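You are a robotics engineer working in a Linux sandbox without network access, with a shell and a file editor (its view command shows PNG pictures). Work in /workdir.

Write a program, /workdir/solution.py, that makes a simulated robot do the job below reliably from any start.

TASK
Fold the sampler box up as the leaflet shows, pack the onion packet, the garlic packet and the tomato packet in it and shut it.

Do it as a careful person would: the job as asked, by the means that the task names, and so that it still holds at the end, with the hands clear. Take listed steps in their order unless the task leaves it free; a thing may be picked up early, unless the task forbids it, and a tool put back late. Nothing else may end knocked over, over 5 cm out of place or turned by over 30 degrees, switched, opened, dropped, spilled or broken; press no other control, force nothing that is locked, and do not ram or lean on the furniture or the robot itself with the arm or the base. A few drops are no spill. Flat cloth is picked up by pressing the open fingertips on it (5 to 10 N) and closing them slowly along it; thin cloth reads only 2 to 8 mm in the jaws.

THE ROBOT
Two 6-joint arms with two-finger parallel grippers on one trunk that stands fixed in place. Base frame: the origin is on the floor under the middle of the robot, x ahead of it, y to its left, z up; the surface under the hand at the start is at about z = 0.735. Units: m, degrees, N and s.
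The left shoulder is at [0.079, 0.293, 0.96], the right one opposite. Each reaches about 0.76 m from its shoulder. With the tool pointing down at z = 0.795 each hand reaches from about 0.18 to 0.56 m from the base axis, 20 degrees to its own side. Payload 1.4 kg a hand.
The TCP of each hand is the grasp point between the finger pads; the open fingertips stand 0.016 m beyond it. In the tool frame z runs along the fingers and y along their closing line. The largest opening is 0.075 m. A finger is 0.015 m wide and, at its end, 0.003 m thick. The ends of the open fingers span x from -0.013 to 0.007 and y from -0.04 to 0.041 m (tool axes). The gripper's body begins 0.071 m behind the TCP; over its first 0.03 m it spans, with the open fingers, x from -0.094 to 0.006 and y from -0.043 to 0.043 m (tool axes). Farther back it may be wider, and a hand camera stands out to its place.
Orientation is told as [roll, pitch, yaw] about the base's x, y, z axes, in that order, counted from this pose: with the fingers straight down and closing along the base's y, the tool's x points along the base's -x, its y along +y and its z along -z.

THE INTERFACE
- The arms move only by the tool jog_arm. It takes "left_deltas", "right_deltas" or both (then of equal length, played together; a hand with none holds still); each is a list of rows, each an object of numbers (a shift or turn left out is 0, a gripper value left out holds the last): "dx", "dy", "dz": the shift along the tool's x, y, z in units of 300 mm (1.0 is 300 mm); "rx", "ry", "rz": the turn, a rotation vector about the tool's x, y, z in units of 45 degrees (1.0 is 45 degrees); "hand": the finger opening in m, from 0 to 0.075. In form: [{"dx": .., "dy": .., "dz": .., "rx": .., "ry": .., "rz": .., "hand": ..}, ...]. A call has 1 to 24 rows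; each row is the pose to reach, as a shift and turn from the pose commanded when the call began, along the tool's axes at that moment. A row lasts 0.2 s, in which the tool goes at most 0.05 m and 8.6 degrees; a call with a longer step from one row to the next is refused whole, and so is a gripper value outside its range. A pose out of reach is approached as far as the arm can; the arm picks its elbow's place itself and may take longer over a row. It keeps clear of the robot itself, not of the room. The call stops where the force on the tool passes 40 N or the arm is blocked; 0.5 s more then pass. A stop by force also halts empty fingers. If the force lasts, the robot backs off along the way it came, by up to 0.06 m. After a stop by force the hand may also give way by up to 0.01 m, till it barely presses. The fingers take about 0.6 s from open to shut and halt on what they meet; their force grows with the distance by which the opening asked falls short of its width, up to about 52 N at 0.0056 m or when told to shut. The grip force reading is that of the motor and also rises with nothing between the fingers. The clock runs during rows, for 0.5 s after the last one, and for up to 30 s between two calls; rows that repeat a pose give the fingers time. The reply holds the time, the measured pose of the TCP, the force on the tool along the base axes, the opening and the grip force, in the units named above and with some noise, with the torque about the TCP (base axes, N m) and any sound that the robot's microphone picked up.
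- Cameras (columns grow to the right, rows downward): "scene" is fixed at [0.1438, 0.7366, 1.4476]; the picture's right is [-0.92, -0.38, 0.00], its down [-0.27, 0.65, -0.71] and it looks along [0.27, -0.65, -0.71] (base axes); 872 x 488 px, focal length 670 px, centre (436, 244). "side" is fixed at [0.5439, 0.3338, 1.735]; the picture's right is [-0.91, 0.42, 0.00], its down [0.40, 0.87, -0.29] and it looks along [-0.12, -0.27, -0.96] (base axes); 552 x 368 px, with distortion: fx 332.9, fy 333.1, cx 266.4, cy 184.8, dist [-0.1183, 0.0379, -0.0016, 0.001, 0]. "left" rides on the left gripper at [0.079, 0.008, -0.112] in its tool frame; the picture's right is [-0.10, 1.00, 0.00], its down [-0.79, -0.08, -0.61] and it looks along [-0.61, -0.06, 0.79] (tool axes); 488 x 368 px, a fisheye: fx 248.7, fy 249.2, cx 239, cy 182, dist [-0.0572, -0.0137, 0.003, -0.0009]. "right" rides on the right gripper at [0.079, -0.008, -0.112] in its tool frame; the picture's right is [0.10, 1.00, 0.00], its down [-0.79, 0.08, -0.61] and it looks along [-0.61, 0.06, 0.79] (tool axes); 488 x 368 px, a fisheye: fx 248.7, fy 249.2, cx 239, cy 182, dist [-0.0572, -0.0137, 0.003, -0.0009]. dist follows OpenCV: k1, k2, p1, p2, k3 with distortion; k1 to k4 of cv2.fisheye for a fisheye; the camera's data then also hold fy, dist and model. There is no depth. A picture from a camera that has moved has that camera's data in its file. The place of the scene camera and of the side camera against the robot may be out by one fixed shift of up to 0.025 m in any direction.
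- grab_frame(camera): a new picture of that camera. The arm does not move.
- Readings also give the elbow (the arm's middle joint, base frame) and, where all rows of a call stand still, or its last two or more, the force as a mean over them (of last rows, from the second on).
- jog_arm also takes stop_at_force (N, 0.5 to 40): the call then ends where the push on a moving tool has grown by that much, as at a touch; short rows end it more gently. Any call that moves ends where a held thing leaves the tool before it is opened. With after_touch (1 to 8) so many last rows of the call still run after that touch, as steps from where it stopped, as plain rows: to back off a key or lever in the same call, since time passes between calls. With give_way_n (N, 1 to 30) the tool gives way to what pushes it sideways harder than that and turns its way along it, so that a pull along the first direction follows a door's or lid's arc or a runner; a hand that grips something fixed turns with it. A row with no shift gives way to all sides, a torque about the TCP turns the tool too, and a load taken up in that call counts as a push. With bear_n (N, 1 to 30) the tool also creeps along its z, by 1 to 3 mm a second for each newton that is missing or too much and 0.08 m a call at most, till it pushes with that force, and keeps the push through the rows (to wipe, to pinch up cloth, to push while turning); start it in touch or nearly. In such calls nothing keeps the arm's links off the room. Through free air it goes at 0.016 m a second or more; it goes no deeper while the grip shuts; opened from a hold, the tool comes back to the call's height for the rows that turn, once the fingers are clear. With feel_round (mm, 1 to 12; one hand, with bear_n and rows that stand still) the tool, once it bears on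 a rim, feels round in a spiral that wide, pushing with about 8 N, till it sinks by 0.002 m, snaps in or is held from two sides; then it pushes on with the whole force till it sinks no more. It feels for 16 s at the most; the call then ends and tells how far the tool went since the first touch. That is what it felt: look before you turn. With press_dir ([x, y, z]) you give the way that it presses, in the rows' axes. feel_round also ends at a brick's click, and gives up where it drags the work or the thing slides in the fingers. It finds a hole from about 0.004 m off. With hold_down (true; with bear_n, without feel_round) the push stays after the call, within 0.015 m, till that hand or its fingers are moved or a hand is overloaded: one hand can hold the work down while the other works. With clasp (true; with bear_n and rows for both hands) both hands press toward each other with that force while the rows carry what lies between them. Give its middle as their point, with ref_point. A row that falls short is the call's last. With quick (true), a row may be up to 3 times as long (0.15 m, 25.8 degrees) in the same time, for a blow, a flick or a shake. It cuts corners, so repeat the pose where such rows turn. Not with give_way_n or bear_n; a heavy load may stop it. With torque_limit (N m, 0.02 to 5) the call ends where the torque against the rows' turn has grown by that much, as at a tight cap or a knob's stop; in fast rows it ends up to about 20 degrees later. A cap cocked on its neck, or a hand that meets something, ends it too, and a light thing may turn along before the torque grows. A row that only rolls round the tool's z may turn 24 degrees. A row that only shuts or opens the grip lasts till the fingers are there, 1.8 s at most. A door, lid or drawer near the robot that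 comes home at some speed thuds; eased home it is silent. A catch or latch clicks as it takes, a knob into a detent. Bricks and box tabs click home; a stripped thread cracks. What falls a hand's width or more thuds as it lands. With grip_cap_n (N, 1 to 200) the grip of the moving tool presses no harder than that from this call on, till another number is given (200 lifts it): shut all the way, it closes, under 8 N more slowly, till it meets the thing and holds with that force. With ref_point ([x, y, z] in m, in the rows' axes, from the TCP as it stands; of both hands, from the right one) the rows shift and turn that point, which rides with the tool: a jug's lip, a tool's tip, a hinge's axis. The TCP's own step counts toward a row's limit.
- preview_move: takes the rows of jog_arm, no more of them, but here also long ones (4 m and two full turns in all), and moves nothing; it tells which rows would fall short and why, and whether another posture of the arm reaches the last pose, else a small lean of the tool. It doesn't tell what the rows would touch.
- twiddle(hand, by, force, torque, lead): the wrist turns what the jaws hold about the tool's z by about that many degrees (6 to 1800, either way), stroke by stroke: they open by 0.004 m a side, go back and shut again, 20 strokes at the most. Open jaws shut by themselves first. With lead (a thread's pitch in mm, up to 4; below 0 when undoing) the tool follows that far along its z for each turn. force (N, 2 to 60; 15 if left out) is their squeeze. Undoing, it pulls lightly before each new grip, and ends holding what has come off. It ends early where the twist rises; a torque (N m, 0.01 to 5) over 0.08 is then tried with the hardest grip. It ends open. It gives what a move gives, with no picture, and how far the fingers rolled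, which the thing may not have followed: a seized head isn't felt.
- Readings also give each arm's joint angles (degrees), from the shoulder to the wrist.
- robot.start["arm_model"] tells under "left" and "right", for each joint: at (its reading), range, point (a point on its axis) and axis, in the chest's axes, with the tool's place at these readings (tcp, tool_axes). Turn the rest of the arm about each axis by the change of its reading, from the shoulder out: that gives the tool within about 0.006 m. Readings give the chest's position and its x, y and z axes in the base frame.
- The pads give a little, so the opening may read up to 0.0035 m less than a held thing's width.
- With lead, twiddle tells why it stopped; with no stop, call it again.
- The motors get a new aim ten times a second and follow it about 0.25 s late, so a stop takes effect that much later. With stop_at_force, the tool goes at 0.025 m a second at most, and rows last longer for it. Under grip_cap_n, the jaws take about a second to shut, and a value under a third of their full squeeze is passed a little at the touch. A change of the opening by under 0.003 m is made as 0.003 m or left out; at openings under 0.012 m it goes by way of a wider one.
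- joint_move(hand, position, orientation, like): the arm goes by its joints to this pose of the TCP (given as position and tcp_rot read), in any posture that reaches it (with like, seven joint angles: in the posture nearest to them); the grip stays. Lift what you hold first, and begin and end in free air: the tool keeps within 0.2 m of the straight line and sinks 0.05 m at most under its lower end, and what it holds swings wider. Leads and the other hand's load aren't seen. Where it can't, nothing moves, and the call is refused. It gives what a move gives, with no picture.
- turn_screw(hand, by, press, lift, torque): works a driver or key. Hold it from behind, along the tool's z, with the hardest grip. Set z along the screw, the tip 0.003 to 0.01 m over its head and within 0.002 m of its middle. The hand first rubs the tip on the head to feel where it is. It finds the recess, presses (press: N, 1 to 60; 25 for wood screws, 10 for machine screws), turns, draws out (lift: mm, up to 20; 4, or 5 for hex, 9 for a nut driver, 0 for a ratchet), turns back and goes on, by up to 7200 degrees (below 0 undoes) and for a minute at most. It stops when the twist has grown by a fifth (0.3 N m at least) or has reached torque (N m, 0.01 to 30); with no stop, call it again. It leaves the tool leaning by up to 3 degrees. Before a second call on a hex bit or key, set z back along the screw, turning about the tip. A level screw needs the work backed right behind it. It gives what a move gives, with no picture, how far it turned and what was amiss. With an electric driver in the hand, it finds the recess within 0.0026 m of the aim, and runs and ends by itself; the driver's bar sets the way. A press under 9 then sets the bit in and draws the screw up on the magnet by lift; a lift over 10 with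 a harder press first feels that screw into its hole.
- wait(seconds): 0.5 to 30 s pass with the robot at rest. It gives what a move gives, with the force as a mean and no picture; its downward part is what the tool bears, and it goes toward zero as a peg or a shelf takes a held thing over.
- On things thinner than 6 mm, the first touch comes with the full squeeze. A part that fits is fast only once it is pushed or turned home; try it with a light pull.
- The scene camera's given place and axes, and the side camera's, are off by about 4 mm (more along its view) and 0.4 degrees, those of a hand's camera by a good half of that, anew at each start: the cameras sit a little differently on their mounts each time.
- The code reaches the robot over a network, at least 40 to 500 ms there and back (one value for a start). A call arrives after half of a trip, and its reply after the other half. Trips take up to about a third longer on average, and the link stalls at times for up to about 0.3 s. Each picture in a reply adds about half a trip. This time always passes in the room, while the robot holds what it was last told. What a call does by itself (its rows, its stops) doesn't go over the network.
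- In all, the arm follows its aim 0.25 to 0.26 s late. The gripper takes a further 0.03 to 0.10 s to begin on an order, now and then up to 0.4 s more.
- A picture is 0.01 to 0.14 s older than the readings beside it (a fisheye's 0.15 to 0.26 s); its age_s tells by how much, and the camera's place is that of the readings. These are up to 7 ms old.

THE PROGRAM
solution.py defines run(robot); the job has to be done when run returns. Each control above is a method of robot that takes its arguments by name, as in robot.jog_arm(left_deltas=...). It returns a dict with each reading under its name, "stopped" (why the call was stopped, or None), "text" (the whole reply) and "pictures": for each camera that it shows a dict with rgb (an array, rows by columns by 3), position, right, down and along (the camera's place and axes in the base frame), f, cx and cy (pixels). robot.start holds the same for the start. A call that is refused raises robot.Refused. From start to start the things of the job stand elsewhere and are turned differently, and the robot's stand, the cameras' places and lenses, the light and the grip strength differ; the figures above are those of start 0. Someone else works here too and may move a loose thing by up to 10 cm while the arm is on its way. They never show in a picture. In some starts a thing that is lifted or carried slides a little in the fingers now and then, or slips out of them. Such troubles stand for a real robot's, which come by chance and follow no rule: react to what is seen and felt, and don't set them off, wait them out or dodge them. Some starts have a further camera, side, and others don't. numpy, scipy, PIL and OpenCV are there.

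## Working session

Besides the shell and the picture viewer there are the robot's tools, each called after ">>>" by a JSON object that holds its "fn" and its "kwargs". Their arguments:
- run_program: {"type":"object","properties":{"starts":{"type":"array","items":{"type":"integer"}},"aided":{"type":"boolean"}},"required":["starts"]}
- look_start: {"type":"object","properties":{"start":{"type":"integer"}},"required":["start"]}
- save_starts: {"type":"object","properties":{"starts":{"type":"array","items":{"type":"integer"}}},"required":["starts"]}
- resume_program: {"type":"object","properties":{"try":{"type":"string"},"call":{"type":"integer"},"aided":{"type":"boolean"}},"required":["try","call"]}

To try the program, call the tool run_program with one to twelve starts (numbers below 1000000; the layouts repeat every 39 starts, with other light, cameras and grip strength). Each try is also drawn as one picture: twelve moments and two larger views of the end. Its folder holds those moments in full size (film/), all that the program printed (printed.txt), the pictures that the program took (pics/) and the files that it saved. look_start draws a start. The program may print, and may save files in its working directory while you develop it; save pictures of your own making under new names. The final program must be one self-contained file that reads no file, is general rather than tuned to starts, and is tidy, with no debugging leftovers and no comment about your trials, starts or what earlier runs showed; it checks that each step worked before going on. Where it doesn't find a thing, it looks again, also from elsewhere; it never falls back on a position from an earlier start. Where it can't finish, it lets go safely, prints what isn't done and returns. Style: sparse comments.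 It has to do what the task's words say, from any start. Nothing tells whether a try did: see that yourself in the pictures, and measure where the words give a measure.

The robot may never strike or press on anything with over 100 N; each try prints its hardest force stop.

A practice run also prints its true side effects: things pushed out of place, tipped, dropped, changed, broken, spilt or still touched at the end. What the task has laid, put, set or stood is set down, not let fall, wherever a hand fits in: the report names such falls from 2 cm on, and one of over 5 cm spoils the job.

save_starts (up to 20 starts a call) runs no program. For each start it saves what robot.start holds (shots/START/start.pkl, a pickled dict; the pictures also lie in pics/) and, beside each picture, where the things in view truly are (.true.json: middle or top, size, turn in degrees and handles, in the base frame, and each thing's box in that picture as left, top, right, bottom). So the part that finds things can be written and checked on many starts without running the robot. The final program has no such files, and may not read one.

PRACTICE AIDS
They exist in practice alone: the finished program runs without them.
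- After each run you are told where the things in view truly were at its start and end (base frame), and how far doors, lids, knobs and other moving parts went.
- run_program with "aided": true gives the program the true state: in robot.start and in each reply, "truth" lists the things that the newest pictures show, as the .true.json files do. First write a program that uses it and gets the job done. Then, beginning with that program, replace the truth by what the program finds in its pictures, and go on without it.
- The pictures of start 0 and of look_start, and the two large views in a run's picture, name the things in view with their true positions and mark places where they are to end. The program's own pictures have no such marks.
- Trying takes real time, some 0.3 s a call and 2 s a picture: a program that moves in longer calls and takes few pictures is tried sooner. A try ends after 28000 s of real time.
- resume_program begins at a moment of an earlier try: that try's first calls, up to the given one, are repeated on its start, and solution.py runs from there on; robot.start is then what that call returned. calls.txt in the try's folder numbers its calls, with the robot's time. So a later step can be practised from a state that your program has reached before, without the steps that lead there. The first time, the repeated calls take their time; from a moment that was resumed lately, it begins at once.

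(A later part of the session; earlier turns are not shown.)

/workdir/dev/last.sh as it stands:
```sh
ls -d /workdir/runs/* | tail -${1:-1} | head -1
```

>>> {"fn": "resume_program", "kwargs": {"try": "059_start11", "call": 566, "aided": true}}

```text
start 11: the program ran to its end; ended at 1105 s after 32 calls; force stops 0; side effects: none; picture: runs/062_start11/film.png
truly, at the start (base frame, m): sampler box middle [0.375, 0.141, 0.736], turned -5.0 degrees; onion packet middle [0.541, -0.25, 0.751], turned 141.0 degrees; sampler box inside top [0.375, 0.142, 0.738], turned -5.0 degrees; garlic packet middle [0.47, -0.198, 0.751], turned 144.0 degrees; tomato packet middle [0.398, -0.147, 0.751], turned 147.0 degrees; sampler box front wall middle [0.367, 0.048, 0.736], turned to -0.0 degrees (shut 90.0, open 0.0); sampler box left side middle [0.255, 0.151, 0.736], turned to 0.0 degrees (shut 90.0, open 0.0); sampler box left front ear middle [0.247, 0.056, 0.736], turned to -0.0 degrees (shut 90.0, open 0.0); sampler box wall top middle [0.365, 0.021, 0.736], turned to -0.0 degrees (shut 90.0, open 0.0); sampler box inner wall middle [0.362, -0.005, 0.736], turned to 0.0 degrees (shut 90.0, open 0.0); sampler box back wall middle [0.382, 0.233, 0.736], turned to -0.0 degrees (shut 90.0, open 0.0); sampler box left back ear middle [0.263, 0.242, 0.736], turned to 0.0 degrees (shut 90.0, open 0.0); sampler box right side middle [0.494, 0.131, 0.736], turned to 0.0 degrees (shut 90.0, open 0.0); sampler box right front ear middle [0.486, 0.036, 0.736], turned to -0.0 degrees (shut 90.0, open 0.0); sampler box right back ear middle [0.502, 0.223, 0.736], turned to 0.0 degrees (shut 90.0, open 0.0); sampler box lid middle [0.39, 0.32, 0.736],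 turned to -0.0 degrees (shut 90.0, open 0.0)
truly, at the end (base frame, m): sampler box middle [0.367, 0.107, 0.736], turned -14.0 degrees; onion packet middle [0.311, 0.133, 0.748], turned 163.0 degrees; sampler box inside top [0.367, 0.109, 0.738], turned -14.0 degrees; garlic packet middle [0.369, 0.118, 0.748], turned 165.0 degrees; tomato packet middle [0.425, 0.105, 0.748], turned 164.0 degrees; sampler box left back ear middle [0.315, 0.188, 0.76], turned to 89.4 degrees (shut 90.0, open 0.0); sampler box back wall middle [0.384, 0.175, 0.76], turned to 87.5 degrees (shut 90.0, open 0.0); sampler box left lid wing middle [0.278, 0.134, 0.763], turned to 87.8 degrees (shut 90.0, open 0.0); sampler box left side middle [0.273, 0.13, 0.76], turned to 89.7 degrees (shut 90.0, open 0.0); sampler box lid middle [0.369, 0.114, 0.78], turned to 95.3 degrees (shut 90.0, open 0.0); sampler box right back ear middle [0.451, 0.154, 0.76], turned to 89.4 degrees (shut 90.0, open 0.0); packet tray middle [0.47, -0.198, 0.74], turned 54.0 degrees; sampler box left front ear middle [0.286, 0.059, 0.76], turned to 89.6 degrees (shut 90.0, open 0.0); sampler box wall top middle [0.351, 0.043, 0.784], turned to 89.9 degrees (shut 90.0, open 0.0); sampler box right lid wing middle [0.458, 0.089, 0.763], turned to 88.1 degrees (shut 90.0, open 0.0); sampler box lid flap middle [0.353, 0.051, 0.758], turned to 84.3 degrees (shut 90.0, open 0.0)
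truly, parts that move: sampler box front wall turns from 90 (shut) to 0 (open) degrees: -0 at the start, -0 to 89.4 on the way, 89.4 at the end; sampler box left side turns from 90 (shut) to 0 (open) degrees: 0 at the start, 0 to 89.7 on the way, 89.7 at the end; sampler box left front ear turns from 90 (shut) to 0 (open) degrees: -0 at the start, -0 to 89.6 on the way, 89.6 at the end; sampler box wall top turns from 90 (shut) to 0 (open) degrees: -0 at the start, -0 to 90 on the way, 89.9 at the end; sampler box inner wall turns from 90 (shut) to 0 (open) degrees: 0 at the start, 0 to 89.3 on the way, 89.3 at the end; sampler box back wall turns from 90 (shut) to 0 (open) degrees: -0 at the start, -0 to 90.6 on the way, 87.5 at the end; sampler box left back ear turns from 90 (shut) to 0 (open) degrees: 0 at the start, 0 to 92.7 on the way, 89.4 at the end; sampler box right side turns from 90 (shut) to 0 (open) degrees: 0 at the start, 0 to 89.2 on the way, 89.2 at the end
```

```bash
cd /workdir/dev; cat $(./last.sh)/log.txt
```

```text
> lid left z 23,-33,-91 x -97,-8,-21 hold 3,-78,30 err 1,4,0 t 1038.7 cpu 0.2
   jaw 75.0/75.0 e -1,0,0 F 1,0,2 x 0,0,0 lag 10 LF90
   jaw 75.0/75.0 e -4,-6,3 F 0,1,4 x 0,0,0 lag 14 LF90 B91 L46
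   jaw 75.0/75.0 e -5,-7,2 F -4,-3,4 x 0,0,0 lag 13 LF90 B91 L62
   jaw 63.5/63.0 e -5,-2,-2 F 4,4,-1 x 0,0,0 lag 2 LF90 B91 L67 aid e 0,1,-2 box 2,-7,0 0
   jaw 63.3/63.0 e -5,-3,0 F 0,4,2 x 0,0,0 lag 6 LF90 B90 L64 P118 aid e 1,3,3 box 2,-7,0 0
   jaw 63.3/63.0 e -5,-1,8 F 4,9,8 x 0,0,0 lag 16 LF90 B91 L66 P116 aid e 1,1,1 box 2,-7,0 0
   jaw 73.2/75.0 e -6,-2,-6 F 1,0,5 x 0,0,0 lag 23 LB89 LF90 B87 L93 LW88 P87 aid e 3,3,-3 box 1,-13,0 0
   jaw 73.5/75.0 e -6,-2,-2 F 5,2,6 x 0,0,0 lag 26 LB90 LF90 B88 L95 LW88 P85 aid e 3,3,-3 box 1,-13,0 0
   jaw 73.5/75.0 e -7,1,-3 F 4,2,15 x 0,0,0 lag 54 LB90 LF90 B88 L95 LW88 P84 aid e 3,2,-3 box 1,-13,0 0
   jaw 73.0/75.0 e 1,0,-1 F 0,0,-3 x 0,0,0 lag 12 LB89 LF90 B88 L95 LW88 P84 aid e 3,2,-3 box 1,-13,0 0
  = LS90? RS89? LB89 RB89 LF90 F89 T90 I89 B88 L95 LW88 RW88 P84 | 367,107,736,-14,0
end LS90 RS89? LB89 RB89 LF90 F89? T90 I89? B88 L95 LW88 RW88 P84 | 367,107,736,-14,0
end LS90 RS89? LB89 RB89 LF90 F89? T90 I89? B88 L95 LW88 RW88 P84 | 367,107,736,-14,0
```

```bash
cd /workdir/dev && wc -l *.py && cat a_core.py b_box.py
```

```text
   404 a_core.py
   292 b_box.py
    99 c_reach.py
    32 c_table.py
   256 d_moves.py
   103 devlib.py
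   240 e_plan.py
   217 f_crew.py
    18 lay.py
     7 mont.py
    27 off.py
     7 off2.py
     1 s11_a.py
     1 s11_back.py
     1 s11_bears.py
     1 s11_click.py
     1 s11_ears.py
     1 s11_flap.py
     1 s11_inner.py
     1 s11_lift.py
     1 s11_pack.py
     1 s11_roll.py
     1 s11_sides.py
     1 s11_survey.py
     1 s11_wings.py
     1 s4_sides.py
     1 s4_survey.py
    10 t10.py
     6 t11.py
     9 t5.py
    13 t7.py
     9 t8.py
    23 t9.py
    12 tl.py
     6 x3.py
    25 x4.py
     6 x5.py
    23 x6.py
    15 x7.py
    38 x8.py
    22 x_roll.py
  1934 total
"""Fold the sampler box, pack the three packets in it and shut it."""
import contextlib
import heapq
import itertools
from functools import lru_cache

import numpy as np
import cv2
from scipy.ndimage import map_coordinates
from scipy.spatial.transform import Rotation as Rot

TABLE = 0.735
HANDS = ('left', 'right')
DOWN = np.diag([-1.0, 1.0, -1.0])
JOINTS = [0, 1, 3, 4, 5, 6]
EX, EY, EZ = np.eye(3)
STIFFNESS = np.array([80.0, 80, 80, 10, 10, 10])
LAG = np.radians([[-0.27, -1.05, -1.1, -0.75, -0.65, -0.6], [0.27, 1.05, 0.7, 0.7, 0.65, 0.65]])
TIP = np.array([0, 0, 0.016])


class Trouble(Exception):
    pass


# ---------------------------------------------------------------- geometry

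def unit(v):
    v = np.asarray(v, float)
    return v / (np.linalg.norm(v, axis=-1, keepdims=True) + 1e-12)


def skew(v):
    return np.array([[0, -v[2], v[1]], [v[2], 0, -v[0]], [-v[1], v[0], 0.0]])


def turned(axis, radians):
    k, a = skew(axis), np.asarray(radians)[..., None, None]
    return np.eye(3) + np.sin(a) * k + (1 - np.cos(a)) * (k @ k)


def expm(w):
    a = np.sqrt(w[0] ** 2 + w[1] ** 2 + w[2] ** 2) + 1e-15
    return turned(w / a, a)


def logm(R):
    v = np.array([R[2, 1] - R[1, 2], R[0, 2] - R[2, 0], R[1, 0] - R[0, 1]]) / 2
    s, c = np.linalg.norm(v), (np.trace(R) - 1) / 2
    if c < -0.99:
        return Rot.from_matrix(R).as_rotvec()
    return v if s < 1e-9 else v * np.arctan2(s, c) / s


def rot(axis, degrees):
    return turned(unit(axis), np.radians(degrees))


def pose(R=np.eye(3), p=(0, 0, 0)):
    T = np.zeros(np.broadcast_shapes(R.shape[:-2], np.shape(p)[:-1]) + (4, 4))
    T[..., :3, :3], T[..., :3, 3], T[..., 3, 3] = R, p, 1
    return T


def planar(place):
    """The transforms for places (x, y, yaw) on the table."""
    x, y, yaw = np.moveaxis(np.asarray(place, float), -1, 0)
    return pose(turned(EZ, np.radians(yaw)), np.stack([x, y, 0 * x], -1))


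def inv(T):
    return pose(T[:3, :3].T, -T[:3, :3].T @ T[:3, 3])


def carry(T, P):
    """Points P[n, 3], or one point, as they lie under the transforms T[..., 4, 4]."""
    return P @ np.swapaxes(T[..., :3, :3], -1, -2) + (T[..., None, :3, 3] if np.ndim(P) > 1 else T[..., :3, 3])


def about(point, axis, degrees):
    R = rot(axis, degrees)
    return pose(R, point - R @ point)


def shifted(T, d):
    return pose(T[..., :3, :3], T[..., :3, 3] + d)


def blend(A, B, s):
    return pose(expm(s * logm(B[:3, :3] @ A[:3, :3].T)) @ A[:3, :3], A[:3, 3] + s * (B[:3, 3] - A[:3, 3]))


def gap(A, B):
    return np.linalg.norm(A[:3, 3] - B[:3, 3]), np.degrees(np.linalg.norm(logm(A[:3, :3].T @ B[:3, :3])))


def wrap(degrees):
    return (degrees + 180) % 360 - 180


def mm(*v):
    return np.array(v, float) / 1000


def axes(along, side):
    """Tool axes with the fingers pointing along `along` and tool x as near to `side` as may be."""
    z = unit(along)
    x = unit(np.asarray(side, float) - z * np.dot(side, z))
    return np.column_stack([x, np.cross(z, x), z])


# ---------------------------------------------------------------- arms

class Way:
    """A point of a path: tool pose, opening, the force to exert at the tool's point `at`, the box as it will be.
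    `order` is the opening to ask for where the jaws are to squeeze; `aid` tells the other hand's part (see Holds)."""

    def __init__(self, T, jaw=0.0, force=(0, 0, 0), box=None, at=TIP, speed=None, torque=0, order=None, aid=None):
        self.T, self.jaw, self.force, self.box, self.at, self.speed = T, jaw, np.array(force, float), box, at, speed
        self.torque, self.order, self.aid = np.zeros(3) + torque, order, aid
        self.wrench = np.r_[force, np.cross(T[:3, :3] @ at, force) + torque]

    @property
    def grip(self):
        return self.jaw if self.order is None else self.order

    def but(self, **changes):
        return Way(**{**{k: v for k, v in vars(self).items() if k != 'wrench'}, **changes})

    def moved(self, G):
        return self.but(T=G @ self.T, force=G[:3, :3] @ self.force, torque=G[:3, :3] @ self.torque)

    def free(self, shift=(0, 0, 0)):
        return Way(shifted(self.T, shift), self.jaw, box=self.box, order=self.order)

    def back(self, distance):
        return self.free(distance * unit(EZ - self.T[:3, 2]))


class Arm:
    """Kinematics of one arm, its commanded pose and what is known of its errors."""

    def __init__(self, name, start):
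        model, chest = start['arm_model'][name], np.array(start['chest position'])
        self.name = name
        self.at = np.radians(model['at'])[JOINTS]
        self.limits = np.radians(model['range'])[JOINTS]
        self.points = np.array(model['point'])[JOINTS] + chest
        self.axes = unit(np.array(model['axis'])[JOINTS])
        self.home = pose(Rot.from_matrix(np.array(model['tool_axes']).T).as_matrix(), np.array(model['tcp']) + chest)
        self.offset, self.seat = np.zeros(6), np.eye(4)
        self.lag = LAG.copy()
        self.read(start)
        self.let_go()

    def read(self, reply):
        n = self.name
        self.seen = pose(Rot.from_euler('xyz', reply[n + '_tcp_rot'], degrees=True).as_matrix() @ DOWN, reply[n + '_position'])
        coarse = np.radians(reply[n + '_joint angles'])[JOINTS]
        self.q = (coarse + self.ik(self.seen, coarse)[0]) / 2
        self.opening = reply[n + '_opening']
        self.force = np.array(reply.get(n + '_mean force', reply[n + '_force']))

    def fk(self, q, jacobian=False):
        R, t, A, P = np.broadcast_to(np.eye(3), q.shape[:-1] + (3, 3)), 0, [], []
        for axis, point, turn in zip(self.axes, self.points, np.moveaxis(q - self.at, -1, 0)):
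            A.append(R @ axis)
            P.append(R @ point + t)
            R = R @ turned(axis, turn)
            t = P[-1] - R @ point
        T = pose(R, t) @ self.home
        if not jacobian:
            return T
        A, D = np.stack(A, -1), T[..., :3, 3:] - np.stack(P, -1)
        return T, np.concatenate([np.cross(A, D, axis=-2), A], -2)

    def ik(self, T, q):
        for _ in range(40):
            now, J = self.fk(q, True)
            e = np.r_[T[:3, 3] - now[:3, 3], logm(T[:3, :3] @ now[:3, :3].T)]
            if np.abs(e).max() < 2e-5:
                return q, True
            step = np.linalg.solve(J.T @ J + 1e-5 * np.eye(6), J.T @ e)
            q = q + step * min(1, 0.4 / np.abs(step).max())
        return q, False

    def joints_for(self, T, q):
        q, ok = self.ik(T, q + self.offset)
        return q - self.offset, ok

    def reaching(self, T, q):
        """Joint angles within their limits that put the tool at a pose or close by."""
        q, ok = self.joints_for(T, q)
        within = np.clip(q, self.limits[:, 0] + 0.02, self.limits[:, 1] - 0.02)
        if not ok or np.abs(within - q).max() > 0.12:
            raise Trouble('the %s arm cannot reach %s' % (self.name, np.round(T[:3, 3], 3)))
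        return within

    @property
    def tool(self):
        return self.fk(self.q + self.offset)

    @property
    def goal(self):
        return self.fk(self.q_goal + self.offset)

    def lead(self, way):
        return np.where(way > 0, self.lag[1], -self.lag[0]) * way

    def learn(self):
        """At rest in free air, each joint's error shows how it lags here in the direction it last went."""
        self.lag = np.clip(self.lag + (np.outer([-1, 1], self.way) > 0.9) * (self.q_goal - self.q), LAG - 0.02, LAG + 0.02)

    def row(self, T):
        D = inv(self.cmd) @ T
        return dict(zip(('dx', 'dy', 'dz', 'rx', 'ry', 'rz'), np.r_[D[:3, 3] / 0.3, logm(D[:3, :3]) * 4 / np.pi].tolist()))

    def let_go(self):
        """After a call that was cut short the command is about where the arm stands."""
        self.cmd, self.q_cmd, self.q_goal, self.synced = self.seen, self.q, self.q, False
        self.way, self.wrench, self.jaw = np.zeros(6), np.zeros(6), self.opening

    def bearable(self, q, wrench):
        """How far the joints yield to a load, and the share of it at which the arm does not yet count as blocked."""
        J = self.fk(q, True)[1]
        yielding = (J * wrench[..., None]).sum(-2) / STIFFNESS
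        share = 1 / np.maximum(1, np.linalg.norm((J[..., :3, :] * yielding[..., None, :]).sum(-1), axis=-1) / 0.095)
        return yielding * share[..., None], share

    def sag(self, q, wrench):
        return self.bearable(q, wrench)[0] if wrench.any() else 0


class Rig:
    """Moves both arms along paths, leading each joint by the lag that its friction causes."""

    def __init__(self, robot):
        self.robot = robot
        self.arms = {h: Arm(h, robot.start) for h in HANDS}
        self.cameras = [c for c in ('scene', 'side') if c in robot.start['pictures']]
        self.places = {}

    def take(self, reply):
        self.reply = reply
        for arm in self.arms.values():
            arm.read(reply)
        return reply

    def jump(self, hand, T):
        """An absolute move, after which the commanded pose is known again."""
        arm = self.arms[hand]
        q, _ = arm.joints_for(T, arm.q)
        cmd = arm.fk(q)
        angles = Rot.from_matrix(cmd[:3, :3] @ DOWN).as_euler('xyz', degrees=True)
        self.take(self.robot.joint_move(hand=hand, position=cmd[:3, 3].tolist(), orientation=angles.tolist()))
        arm.cmd, arm.q_cmd, arm.q_goal, arm.wrench, arm.synced = cmd, q, q, np.zeros(6), True
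        arm.way = np.clip((q - arm.q) / arm.lag[1], -1, 1)

    def send(self, rows, **options):
        """rows: for each hand a list of (joint command, opening)."""
        count = max(len(r) for r in rows.values())
        rows = {h: r + [r[-1]] * (count - len(r)) for h, r in rows.items()}
        last = {h: (self.arms[h].q_cmd, self.arms[h].cmd) for h in rows}
        steps = {h: [] for h in rows}
        for i in range(count):
            gaps = [gap(last[h][1], self.arms[h].fk(rows[h][i][0])) for h in rows]
            n = int(max(max(d / 0.045, a / 7.8) for d, a in gaps)) + 1
            for h in rows:
                q0, (q1, jaw) = last[h][0], rows[h][i]
                for k in range(1, n + 1):
                    q = q0 + (q1 - q0) * k / n
                    steps[h].append((q, self.arms[h].fk(q), jaw))
                last[h] = steps[h][-1][:2]
        for i in range(0, len(steps[next(iter(rows))]), 24):
            call = {}
            for h in rows:
                arm, call[h + '_deltas'] = self.arms[h], []
                for q, T, jaw in steps[h][i:i + 24]:
                    row = arm.row(T)
                    if abs(jaw - arm.jaw) > 1e-6:
                        row['hand'] = arm.jaw = float(np.clip(jaw, 0, 0.075))
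                    call[h + '_deltas'].append(row)
                arm.q_cmd, arm.cmd = q, T
            reply = self.take(self.robot.jog_arm(**call, **options))
            amiss = reply['stopped'] or next((line for line in reply['text'].splitlines() if 'out of reach' in line), None)
            if amiss:
                for h in rows:
                    self.arms[h].let_go()
                raise Trouble(amiss)

    def move(self, speed=0.12, turn=35, squeeze=None, closing=0.08, **paths):
        """Follow equally long lists of Ways, with one hand or both."""
        last = {h: Way(self.arms[h].goal, self.arms[h].jaw, self.arms[h].wrench[:3]) for h in paths}
        for h in paths:
            last[h].wrench = self.arms[h].wrench
        q, steps = {h: self.arms[h].q_goal for h in paths}, {h: [] for h in paths}
        for ways in zip(*paths.values()):
            ways, seconds = dict(zip(paths, ways)), 0.1
            for h, way in ways.items():
                d, a = gap(last[h].T, way.T)
                d += np.linalg.norm(way.force - last[h].force) / 500
                seconds = max(seconds, d / (way.speed or speed), a / turn, abs(way.grip - last[h].grip) / closing)
            n = int(seconds * 5 + 0.99)
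            for h, way in ways.items():
                arm, old = self.arms[h], last[h]
                for s in np.arange(1, n + 1) / n:
                    q[h] = arm.reaching(blend(old.T, way.T, s), q[h])
                    steps[h].append((q[h], old.grip + (way.grip - old.grip) * s, old.wrench + (way.wrench - old.wrench) * s))
            last = ways
        self.follow(steps, **({'grip_cap_n': squeeze} if squeeze else {}))

    def allowed(self, **paths):
        """Whether the robot would go through these Ways without falling short."""
        call = {}
        for h, ways in paths.items():
            arm, q, call[h + '_deltas'] = self.arms[h], self.arms[h].q_goal, []
            for way in ways[:24]:
                q, _ = arm.joints_for(way.T, q)
                call[h + '_deltas'].append(arm.row(arm.fk(q + arm.sag(q, 1.15 * way.wrench))))
        return 'would fall short' not in self.robot.preview_move(**call)['text']

    def follow(self, steps, **options):
        """steps: for each hand a list of (joint angles, opening, wrench to exert)."""
        rows = {}
        for h in steps:
            arm, rows[h] = self.arms[h], []
            for q, jaw, wrench in steps[h]:
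                arm.way = np.clip(arm.way + (q - arm.q_goal) / np.radians(0.12), -1, 1)
                rows[h].append((q + arm.lead(arm.way) + arm.sag(q, wrench), jaw))
                arm.q_goal, arm.wrench = q, wrench
            rows[h].append(rows[h][-1])
        self.send(rows, **options)

    def grip(self, hand, opening, **options):
        self.send({hand: [(self.arms[hand].q_cmd, opening)] * 2}, **options)

    def rest(self, seconds):
        self.take(self.robot.wait(seconds=seconds))

    def picture(self, camera):
        cam = Camera(self.robot.grab_frame(camera=camera)['pictures'][camera], self.arms.get(camera))
        cam.T = self.places.get(camera, cam.T)
        cam.links = np.vstack([limb(arm, arm.tool, 0)[1][:7] for arm in self.arms.values() if arm is not cam.arm])
        return cam


# ---------------------------------------------------------------- cameras

class Camera:
    def __init__(self, shot, arm=None):
        self.rgb, self.arm = shot['rgb'], arm
        self.lens = {k: shot.get(k) for k in ('f', 'fy', 'cx', 'cy', 'dist', 'model')}
        R = Rot.from_matrix(np.column_stack([shot['right'], shot['down'], shot['along']])).as_matrix()
        self.T = pose(R, shot['position'])
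        if arm is not None:
            self.mount = arm.seat @ inv(arm.seen) @ self.T
< truncated lines 400-441 >
...5, 1.5)
            if lens['dist'] is not None:
                k1, k2, p1, p2, k3 = lens['dist']
                r2 = u * u + v * v
                g = 1 + r2 * (k1 + r2 * (k2 + r2 * k3))
                u, v = u * g + 2 * p1 * u * v + p2 * (r2 + 2 * u * u), v * g + p1 * (r2 + 2 * v * v) + 2 * p2 * u * v
        return np.stack([lens['f'] * u + lens['cx'], (lens['fy'] or lens['f']) * v + lens['cy']], -1)


# ---------------------------------------------------------------- the box

HALF = 0.0015
SIDES = {'left': -1, 'right': 1}
FRONT = ['inner wall', 'wall top', 'front wall']
STANDING = FRONT + ['left front ear', 'right front ear', 'left side', 'right side']


class Panel:
    """A convex piece of the blank. Box axes: x to its right side, y to its lid, origin in the floor's middle."""

    def __init__(self, outline, parent=None, hinge=(0, 0), out=(0, 1)):
        V = np.array(outline, float) / 1000
        if np.sum(V[:, 0] * np.roll(V[:, 1], -1) - V[:, 1] * np.roll(V[:, 0], -1)) < 0:
            V = V[::-1]
        self.V = np.c_[V, np.zeros(len(V))]
        self.normals = np.cross(unit(np.roll(self.V, -1, 0) - self.V), EZ)
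        self.bounds = (self.normals * self.V).sum(1)
        self.parent, self.hinge, self.out = parent, mm(*hinge, 0), np.array([*out, 0.0])
        self.axis = np.cross(self.out, EZ)
        self.depth = ((self.V - self.hinge) @ self.out).max()
        points, normals = [], []
        for a, b, n in zip(self.V, np.roll(self.V, -1, 0), self.normals):
            count = int(np.linalg.norm(b - a) / 0.005)
            points += [a + (b - a) * (k + 0.5) / count for k in range(count)]
            normals += [n] * count
        self.rim, self.rim_normals = np.array(points), np.array(normals)
        grid = np.mgrid[-0.15:0.15:0.012, -0.18:0.29:0.012, 0:1].reshape(3, -1).T
        self.cloud = np.vstack([self.V, self.rim, grid[self.outside(grid) < -0.004]])

    def outside(self, P):
        return (P @ self.normals.T - self.bounds).max(-1)


def both(half):
    return half + [(-x, y) for x, y in half[::-1]]


def blank():
    panels = {
        'floor': Panel(both([(96.5, -69), (96.5, 69)])),
        'front wall': Panel(both([(96.5, -116), (96.5, -69)]), 'floor', (0, -69), (0, -1)),
        'wall top': Panel(both([(94, -123), (94, -116)]), 'front wall', (0, -116), (0, -1)),
        'inner wall': Panel(both([(91, -168), (93.5, -123)]), 'wall top', (0, -123), (0, -1)),
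        'back wall': Panel(both([(96.5, 69), (96.5, 116)]), 'floor', (0, 69)),
        'lid': Panel(both([(92.3, 116), (92.3, 244)]), 'back wall', (0, 116)),
        'lid flap': Panel(both([(86.5, 244), (76, 282.5)]), 'lid', (0, 244)),
    }
    for side, s in SIDES.items():
        def add(name, outline, parent, hinge, out):
            panels[side + name] = Panel([(s * x, y) for x, y in outline], parent, (s * hinge[0], hinge[1]), (s * out[0], out[1]))
        add(' side', [(96.5, -65.7), (143.5, -65.7), (143.5, 65.7), (96.5, 65.7)], 'floor', (96.5, 0), (1, 0))
        add(' front ear', [(99.5, -65.7), (141.5, -65.7), (141.5, -105), (131, -125), (99.5, -125)], side + ' side', (120, -65.7), (0, -1))
        add(' back ear', [(99.5, 65.7), (141.5, 65.7), (141.5, 99), (131, 119), (99.5, 119)], side + ' side', (120, 65.7), (0, 1))
        add(' lid wing', [(92.3, 237), (131, 221), (131, 165), (122, 147), (112, 135), (103, 127), (92.3, 122)], 'lid', (92.3, 190), (1, 0))
    return panels


PANELS = blank()
NAMES = list(PANELS)
RIM = np.vstack([p.rim for p in PANELS.values()])
RIM_NORMALS = np.vstack([p.rim_normals for p in PANELS.values()])
RIM_OWNER = np.concatenate([[i] * len(p.rim) for i, p in enumerate(PANELS.values())])
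TABS = (np.abs(np.abs(RIM[:, 0]) - 0.0525) < 0.018) & (RIM[:, 1] < -0.1679)
RIM[TABS, 1] -= 0.003


def lineage(name):
    return [] if name is None else [name] + lineage(PANELS[name].parent)


MOVED_BY = {n: np.array([n in lineage(m) for m in NAMES]) for n in NAMES}


class Box:
    """Where the box lies and how far each crease is bent, in degrees."""

    def __init__(self, T, angles=None):
        self.T, self.angles = T, dict(angles or dict.fromkeys(NAMES[1:], 0.0))
        self.frames = {'floor': T}
        for name in NAMES[1:]:
            p = PANELS[name]
            self.frames[name] = self.frames[p.parent] @ about(p.hinge, p.axis, self.angles[name])
        self.stack = np.array([self.frames[n] for n in NAMES])

    @staticmethod
    def lying(x, y, yaw, angles=None):
        return Box(pose(rot(EZ, yaw), (x, y, TABLE + HALF)), angles)

    @property
    def place(self):
        return np.array([*self.T[:2, 3], np.degrees(np.arctan2(self.T[1, 0], self.T[0, 0]))])

    @property
    def home(self):
        """The same box at the origin, where strokes are laid out."""
        return Box.lying(0, 0, 0, self.angles)

    def slope(self, name):
        return sum(self.angles.get(n, 0) for n in lineage(name))

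    def bent(self, changes):
        return Box(self.T, {**self.angles, **changes})

    def crease(self, name):
        """Axes at a crease, fixed to the parent: x along it, y out over the unbent panel, z up from it."""
        p = PANELS[name]
        return self.frames[p.parent] @ pose(np.column_stack([p.axis, p.out, EZ]), p.hinge)

    def cloud(self, names=NAMES):
        return np.vstack([carry(self.frames[n], PANELS[n].cloud) for n in names])

    def cast(self, eye, P):
        """How far beyond each point the ray from the eye meets each panel, inf for a miss."""
        rays = P - eye
        length = np.linalg.norm(rays, axis=1)
        hits = np.full((len(NAMES), len(P)), np.inf)
        for i, name in enumerate(NAMES):
            F = self.frames[name]
            o, d = (eye - F[:3, 3]) @ F[:3, :3], rays @ F[:3, :3]
            s = -o[2] / np.where(np.abs(d[:, 2]) < 1e-9, 1e-9, d[:, 2])
            met = (s > 0) & (PANELS[name].outside(o + s[:, None] * d) < 0.0005)
            hits[i, met] = ((s - 1) * length)[met]
        return hits


# ---------------------------------------------------------------- seeing the box

class Edges:
    """The edges of the box that a camera should see, and what its picture has across them."""

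    def __init__(self, cam, box, only=None):
        pick = np.ones(len(RIM), bool) if only is None else only[RIM_OWNER]
        owner, eye = RIM_OWNER[pick], cam.T[:3, 3]
        F = box.stack[owner]
        P = np.einsum('nij,nj->ni', F[:, :3, :3], RIM[pick]) + F[:, :3, 3]
        out, face = np.einsum('nij,nj->ni', F[:, :3, :3], RIM_NORMALS[pick]), F[:, :3, 2]
        along = np.cross(face, out)
        across = unit(np.cross(along, P - eye))
        across *= np.sign((across * out).sum(1))[:, None]
        P = P + face * (HALF * np.sign((across * face).sum(1)))[:, None]
        far = np.linalg.norm(P - eye, axis=1)
        u = cam.project(P)
        t = cam.project(P + along * 1e-3) - u
        n = unit(t[:, ::-1] * [1, -1])
        n *= np.sign(((cam.project(P + across * 1e-3) - u) * n).sum(1))[:, None]
        own = np.arange(len(NAMES))[:, None] == owner
        front = np.where(own, np.inf, box.cast(eye, P)).min(0)
        step = np.maximum(far * 3.5 / cam.lens['f'], 0.004)
        behind = np.where(own, np.inf, box.cast(eye, P + across * step[:, None])).min(0)
        stepped = (behind > 0.012) & (P[:, 2] > TABLE + 0.01)
        keep = (front > -0.004) & (np.isinf(behind) | stepped) & cam.inside(u)
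        keep &= np.linalg.norm(t, axis=1) > 0.2 * cam.lens['f'] * 1e-3 / far
        self.cam, self.P, self.u, self.n = cam, P[keep], u[keep], n[keep]
        self.owner, self.free = owner[keep], np.isinf(behind)[keep]

    def search(self, reach):
        """For each edge point the offset in pixels of the best edge within reach, its strength, and if it is in view."""
        s = np.arange(-reach - 1.5, reach + 1.6, 0.5)
        at = self.u[:, None] + s[None, :, None] * self.n[:, None]
        warm, light = (map_coordinates(layer, [at[..., 1], at[..., 0]], order=1) for layer in self.cam.layers())
        clear = np.minimum(light[:, :-6], light[:, 6:]) > self.cam.dark
        colour = (warm[:, 1:-5] - warm[:, 5:-1]) / 0.2
        shade = np.abs(light[:, 2:-4] - light[:, 4:-2]) / 0.1 * (np.minimum(warm[:, :-6], warm[:, 6:]) > self.cam.neutral + 0.25)
        response = np.where(self.free[:, None], colour, shade) * clear
        best = (response * (1 - 0.3 * (s[3:-3] / (reach + 1)) ** 2)).argmax(1)
        rows, k = np.arange(len(best)), np.clip(best, 1, response.shape[1] - 2)
        a, b, c = response[rows, k - 1], response[rows, k], response[rows, k + 1]
        fine = np.clip(0.5 * (a - c) / np.minimum(a - 2 * b + c, -1e-6), -1, 1)
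        return s[3:-3][k] + 0.5 * fine, response[rows, best], clear[:, clear.shape[1] // 2]

    def rates(self):
        """Pixels across each edge per metre of motion of its point."""
        return np.stack([((self.cam.project(self.P + e * 1e-4) - self.u) * self.n).sum(1) / 1e-4 for e in np.eye(3)], 1)


def support(cams, box, only=None, reach=1.5):
    """Evidence for a state of the box: edges found where they should be, less those missing in plain view."""
    found = seen = 0
    for cam in cams:
        edges = Edges(cam, box, only)
        if len(edges.u):
            _, strength, clear = edges.search(reach)
            weight = np.where(edges.free, 1, 0.6) * clear
            found, seen = found + (weight * np.clip(strength, 0, 1)).sum(), seen + weight.sum()
    return found, seen


def fit(cams, box, loose=(), reaches=(8, 5, 3, 2), sway=(0.002, 0.007), arms=(), slide=0.02):
    """Refine the box's place and its loose creases, and the joint offsets and camera seats of `arms`.
    Each hand camera may also be out by about `sway` (m, rad). Gives the box and the edge points that agree."""
    n = 3 + len(loose)
    spread = [slide, slide, slide * 6] + [0.2] * len(loose)
    for cam in cams:
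        spread += np.repeat((0.015, 0.007) if cam.arm is None and arms else sway, 3).tolist()
    spread += ([0.03] * 6 + [0.002] * 3 + [0.004] * 3) * len(arms)
    prior, total, agree = 1 / np.array(spread) ** 2, np.zeros(len(spread)), np.zeros(len(NAMES))
    twists, first = np.zeros((len(cams), 6, len(prior))), n + 6 * len(cams)
    for i, cam in enumerate(cams):
        twists[i, :, n + 6 * i:n + 6 * i + 6] = np.eye(6)
        if cam.arm in arms:
            (T, J), k = cam.arm.fk(cam.q + cam.arm.offset, True), first + 12 * arms.index(cam.arm)
            R = T[:3, :3]
            twists[i, :, k:k + 12] = np.c_[J, np.block([[R, R @ skew(cam.mount[:3, 3])], [0 * R, R]])]
    for reach in reaches:
        rows, offsets, weights, owners = [], [], [], []
        for cam, twist in zip(cams, twists):
            edges = Edges(cam, box)
            if not len(edges.u):
                continue
            offset, strength, _ = edges.search(reach)
            g = edges.rates()
            A = -np.c_[g, np.cross(edges.P - cam.pivot(), g)] @ twist
            A[:, :2], A[:, 2] = g[:, :2], (g * np.cross(EZ, edges.P - box.T[:3, 3])).sum(1)
            for k, name in enumerate(loose):
                C = box.crease(name)
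                A[:, 3 + k] = (g * np.cross(C[:3, 0], edges.P - C[:3, 3])).sum(1) * MOVED_BY[name][edges.owner]
            rows.append(A)
            offsets.append(offset)
            weights.append((strength > 0.5) * np.where(edges.free, 1, 0.25))
            owners.append(edges.owner)
        if not rows:
            break
        A, y, w0, owner = np.vstack(rows), np.concatenate(offsets), np.concatenate(weights), np.concatenate(owners)
        w = w0
        for scale in np.geomspace(reach, max(0.7, reach / 5), 6):
            x = np.linalg.solve(A.T @ (A * w[:, None]) + np.diag(prior), A.T @ (w * y) - prior * total)
            w = w0 / (1 + ((y - A @ x) / scale) ** 2) ** 2
        total += x
        agree = np.bincount(owner[w > 0.3 * w0 + 1e-9], minlength=len(NAMES))
        angles = {**box.angles, **{name: box.angles[name] + np.degrees(x[3 + k]) for k, name in enumerate(loose)}}
        box = Box.lying(*(box.place + [x[0], x[1], np.degrees(x[2])]), angles)
        for cam, twist in zip(cams, twists):
            d, p = twist @ x, cam.pivot()
            cam.T = pose(expm(d[3:]), p + d[:3] - expm(d[3:]) @ p) @ cam.T
    for i, arm in enumerate(arms):
        d = total[first + 12 * i:first + 12 * i + 12]
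        p = next(cam.mount[:3, 3] for cam in cams if cam.arm is arm)
        arm.offset, arm.seat = arm.offset + d[:6], pose(expm(d[9:]), p + d[6:9] - expm(d[9:]) @ p) @ arm.seat
    return box, agree


def sweep(cams, box, name, low, high, step=2.5):
    """The angle of one crease that the pictures bear out best, and the evidence for it."""
    scores = []
    for angle in np.arange(low, high + 0.1, step):
        found, seen = support(cams, box.bent({name: angle}), MOVED_BY[name], 2)
        scores.append((found - 0.45 * seen, angle))
    score, angle = max(scores)
    return float(angle), score


class Plan:
    """The table top as seen from above, 4 mm to the cell."""
    CELL, X0, Y0 = 0.004, -0.05, -0.75
    X, Y = np.meshgrid(X0 + CELL * np.arange(260), Y0 + CELL * np.arange(400), indexing='ij')

    @classmethod
    def view(cls, cam, height=HALF):
        u = cam.project(np.stack([cls.X, cls.Y, np.full_like(cls.X, TABLE + height)], -1)).astype(np.float32)
        warm, light = (cv2.remap(layer, u[..., 0], u[..., 1], cv2.INTER_LINEAR) for layer in cam.layers())
        return warm - cam.neutral, cam.inside(u) & (light > cam.dark)

    @classmethod
    def cells(cls, P):
        return (np.asarray(P)[..., :2] - [cls.X0, cls.Y0]) / cls.CELL


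def locate(cams, box, yaws, radius):
    """Coarse search for the card's outline within a radius of where the box is thought to be."""
    maps = []
    for cam in cams:
        warm, valid = Plan.view(cam)
        maps.append(np.pad(np.clip((warm - 0.33) / 0.12, -1, 1) * valid, 90).astype(np.float32))
    near = np.hypot(Plan.X - box.T[0, 3], Plan.Y - box.T[1, 3]) < radius
    best = (-np.inf, box)
    for yaw in yaws:
        tried, score = Box.lying(*box.place[:2], yaw, box.angles), 0
        for cam, brown in zip(cams, maps):
            eye, shape = cam.T[:3, 3], np.zeros((181, 181), np.uint8)
            for name in NAMES:
                V = carry(tried.frames[name], PANELS[name].V)
                V = eye + (V - eye) * ((eye[2] - TABLE) / np.maximum(eye[2] - V[:, 2], 0.03))[:, None]
                cv2.fillConvexPoly(shape, np.int32(((V - tried.T[:3, 3])[:, 1::-1] / Plan.CELL + 90) * 16), 1, shift=4)
            ring = cv2.dilate(shape, np.ones((11, 11), np.uint8)) - shape
            score = score + cv2.matchTemplate(brown, shape.astype(np.float32) - 1.5 * ring.astype(np.float32), cv2.TM_CCORR) / shape.sum()
        i = np.unravel_index(np.where(near, score, -9).argmax(), near.shape)
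        if score[i] > best[0]:
            best = (score[i], Box.lying(Plan.X[i], Plan.Y[i], yaw, box.angles))
    return best[1], best[0]
```

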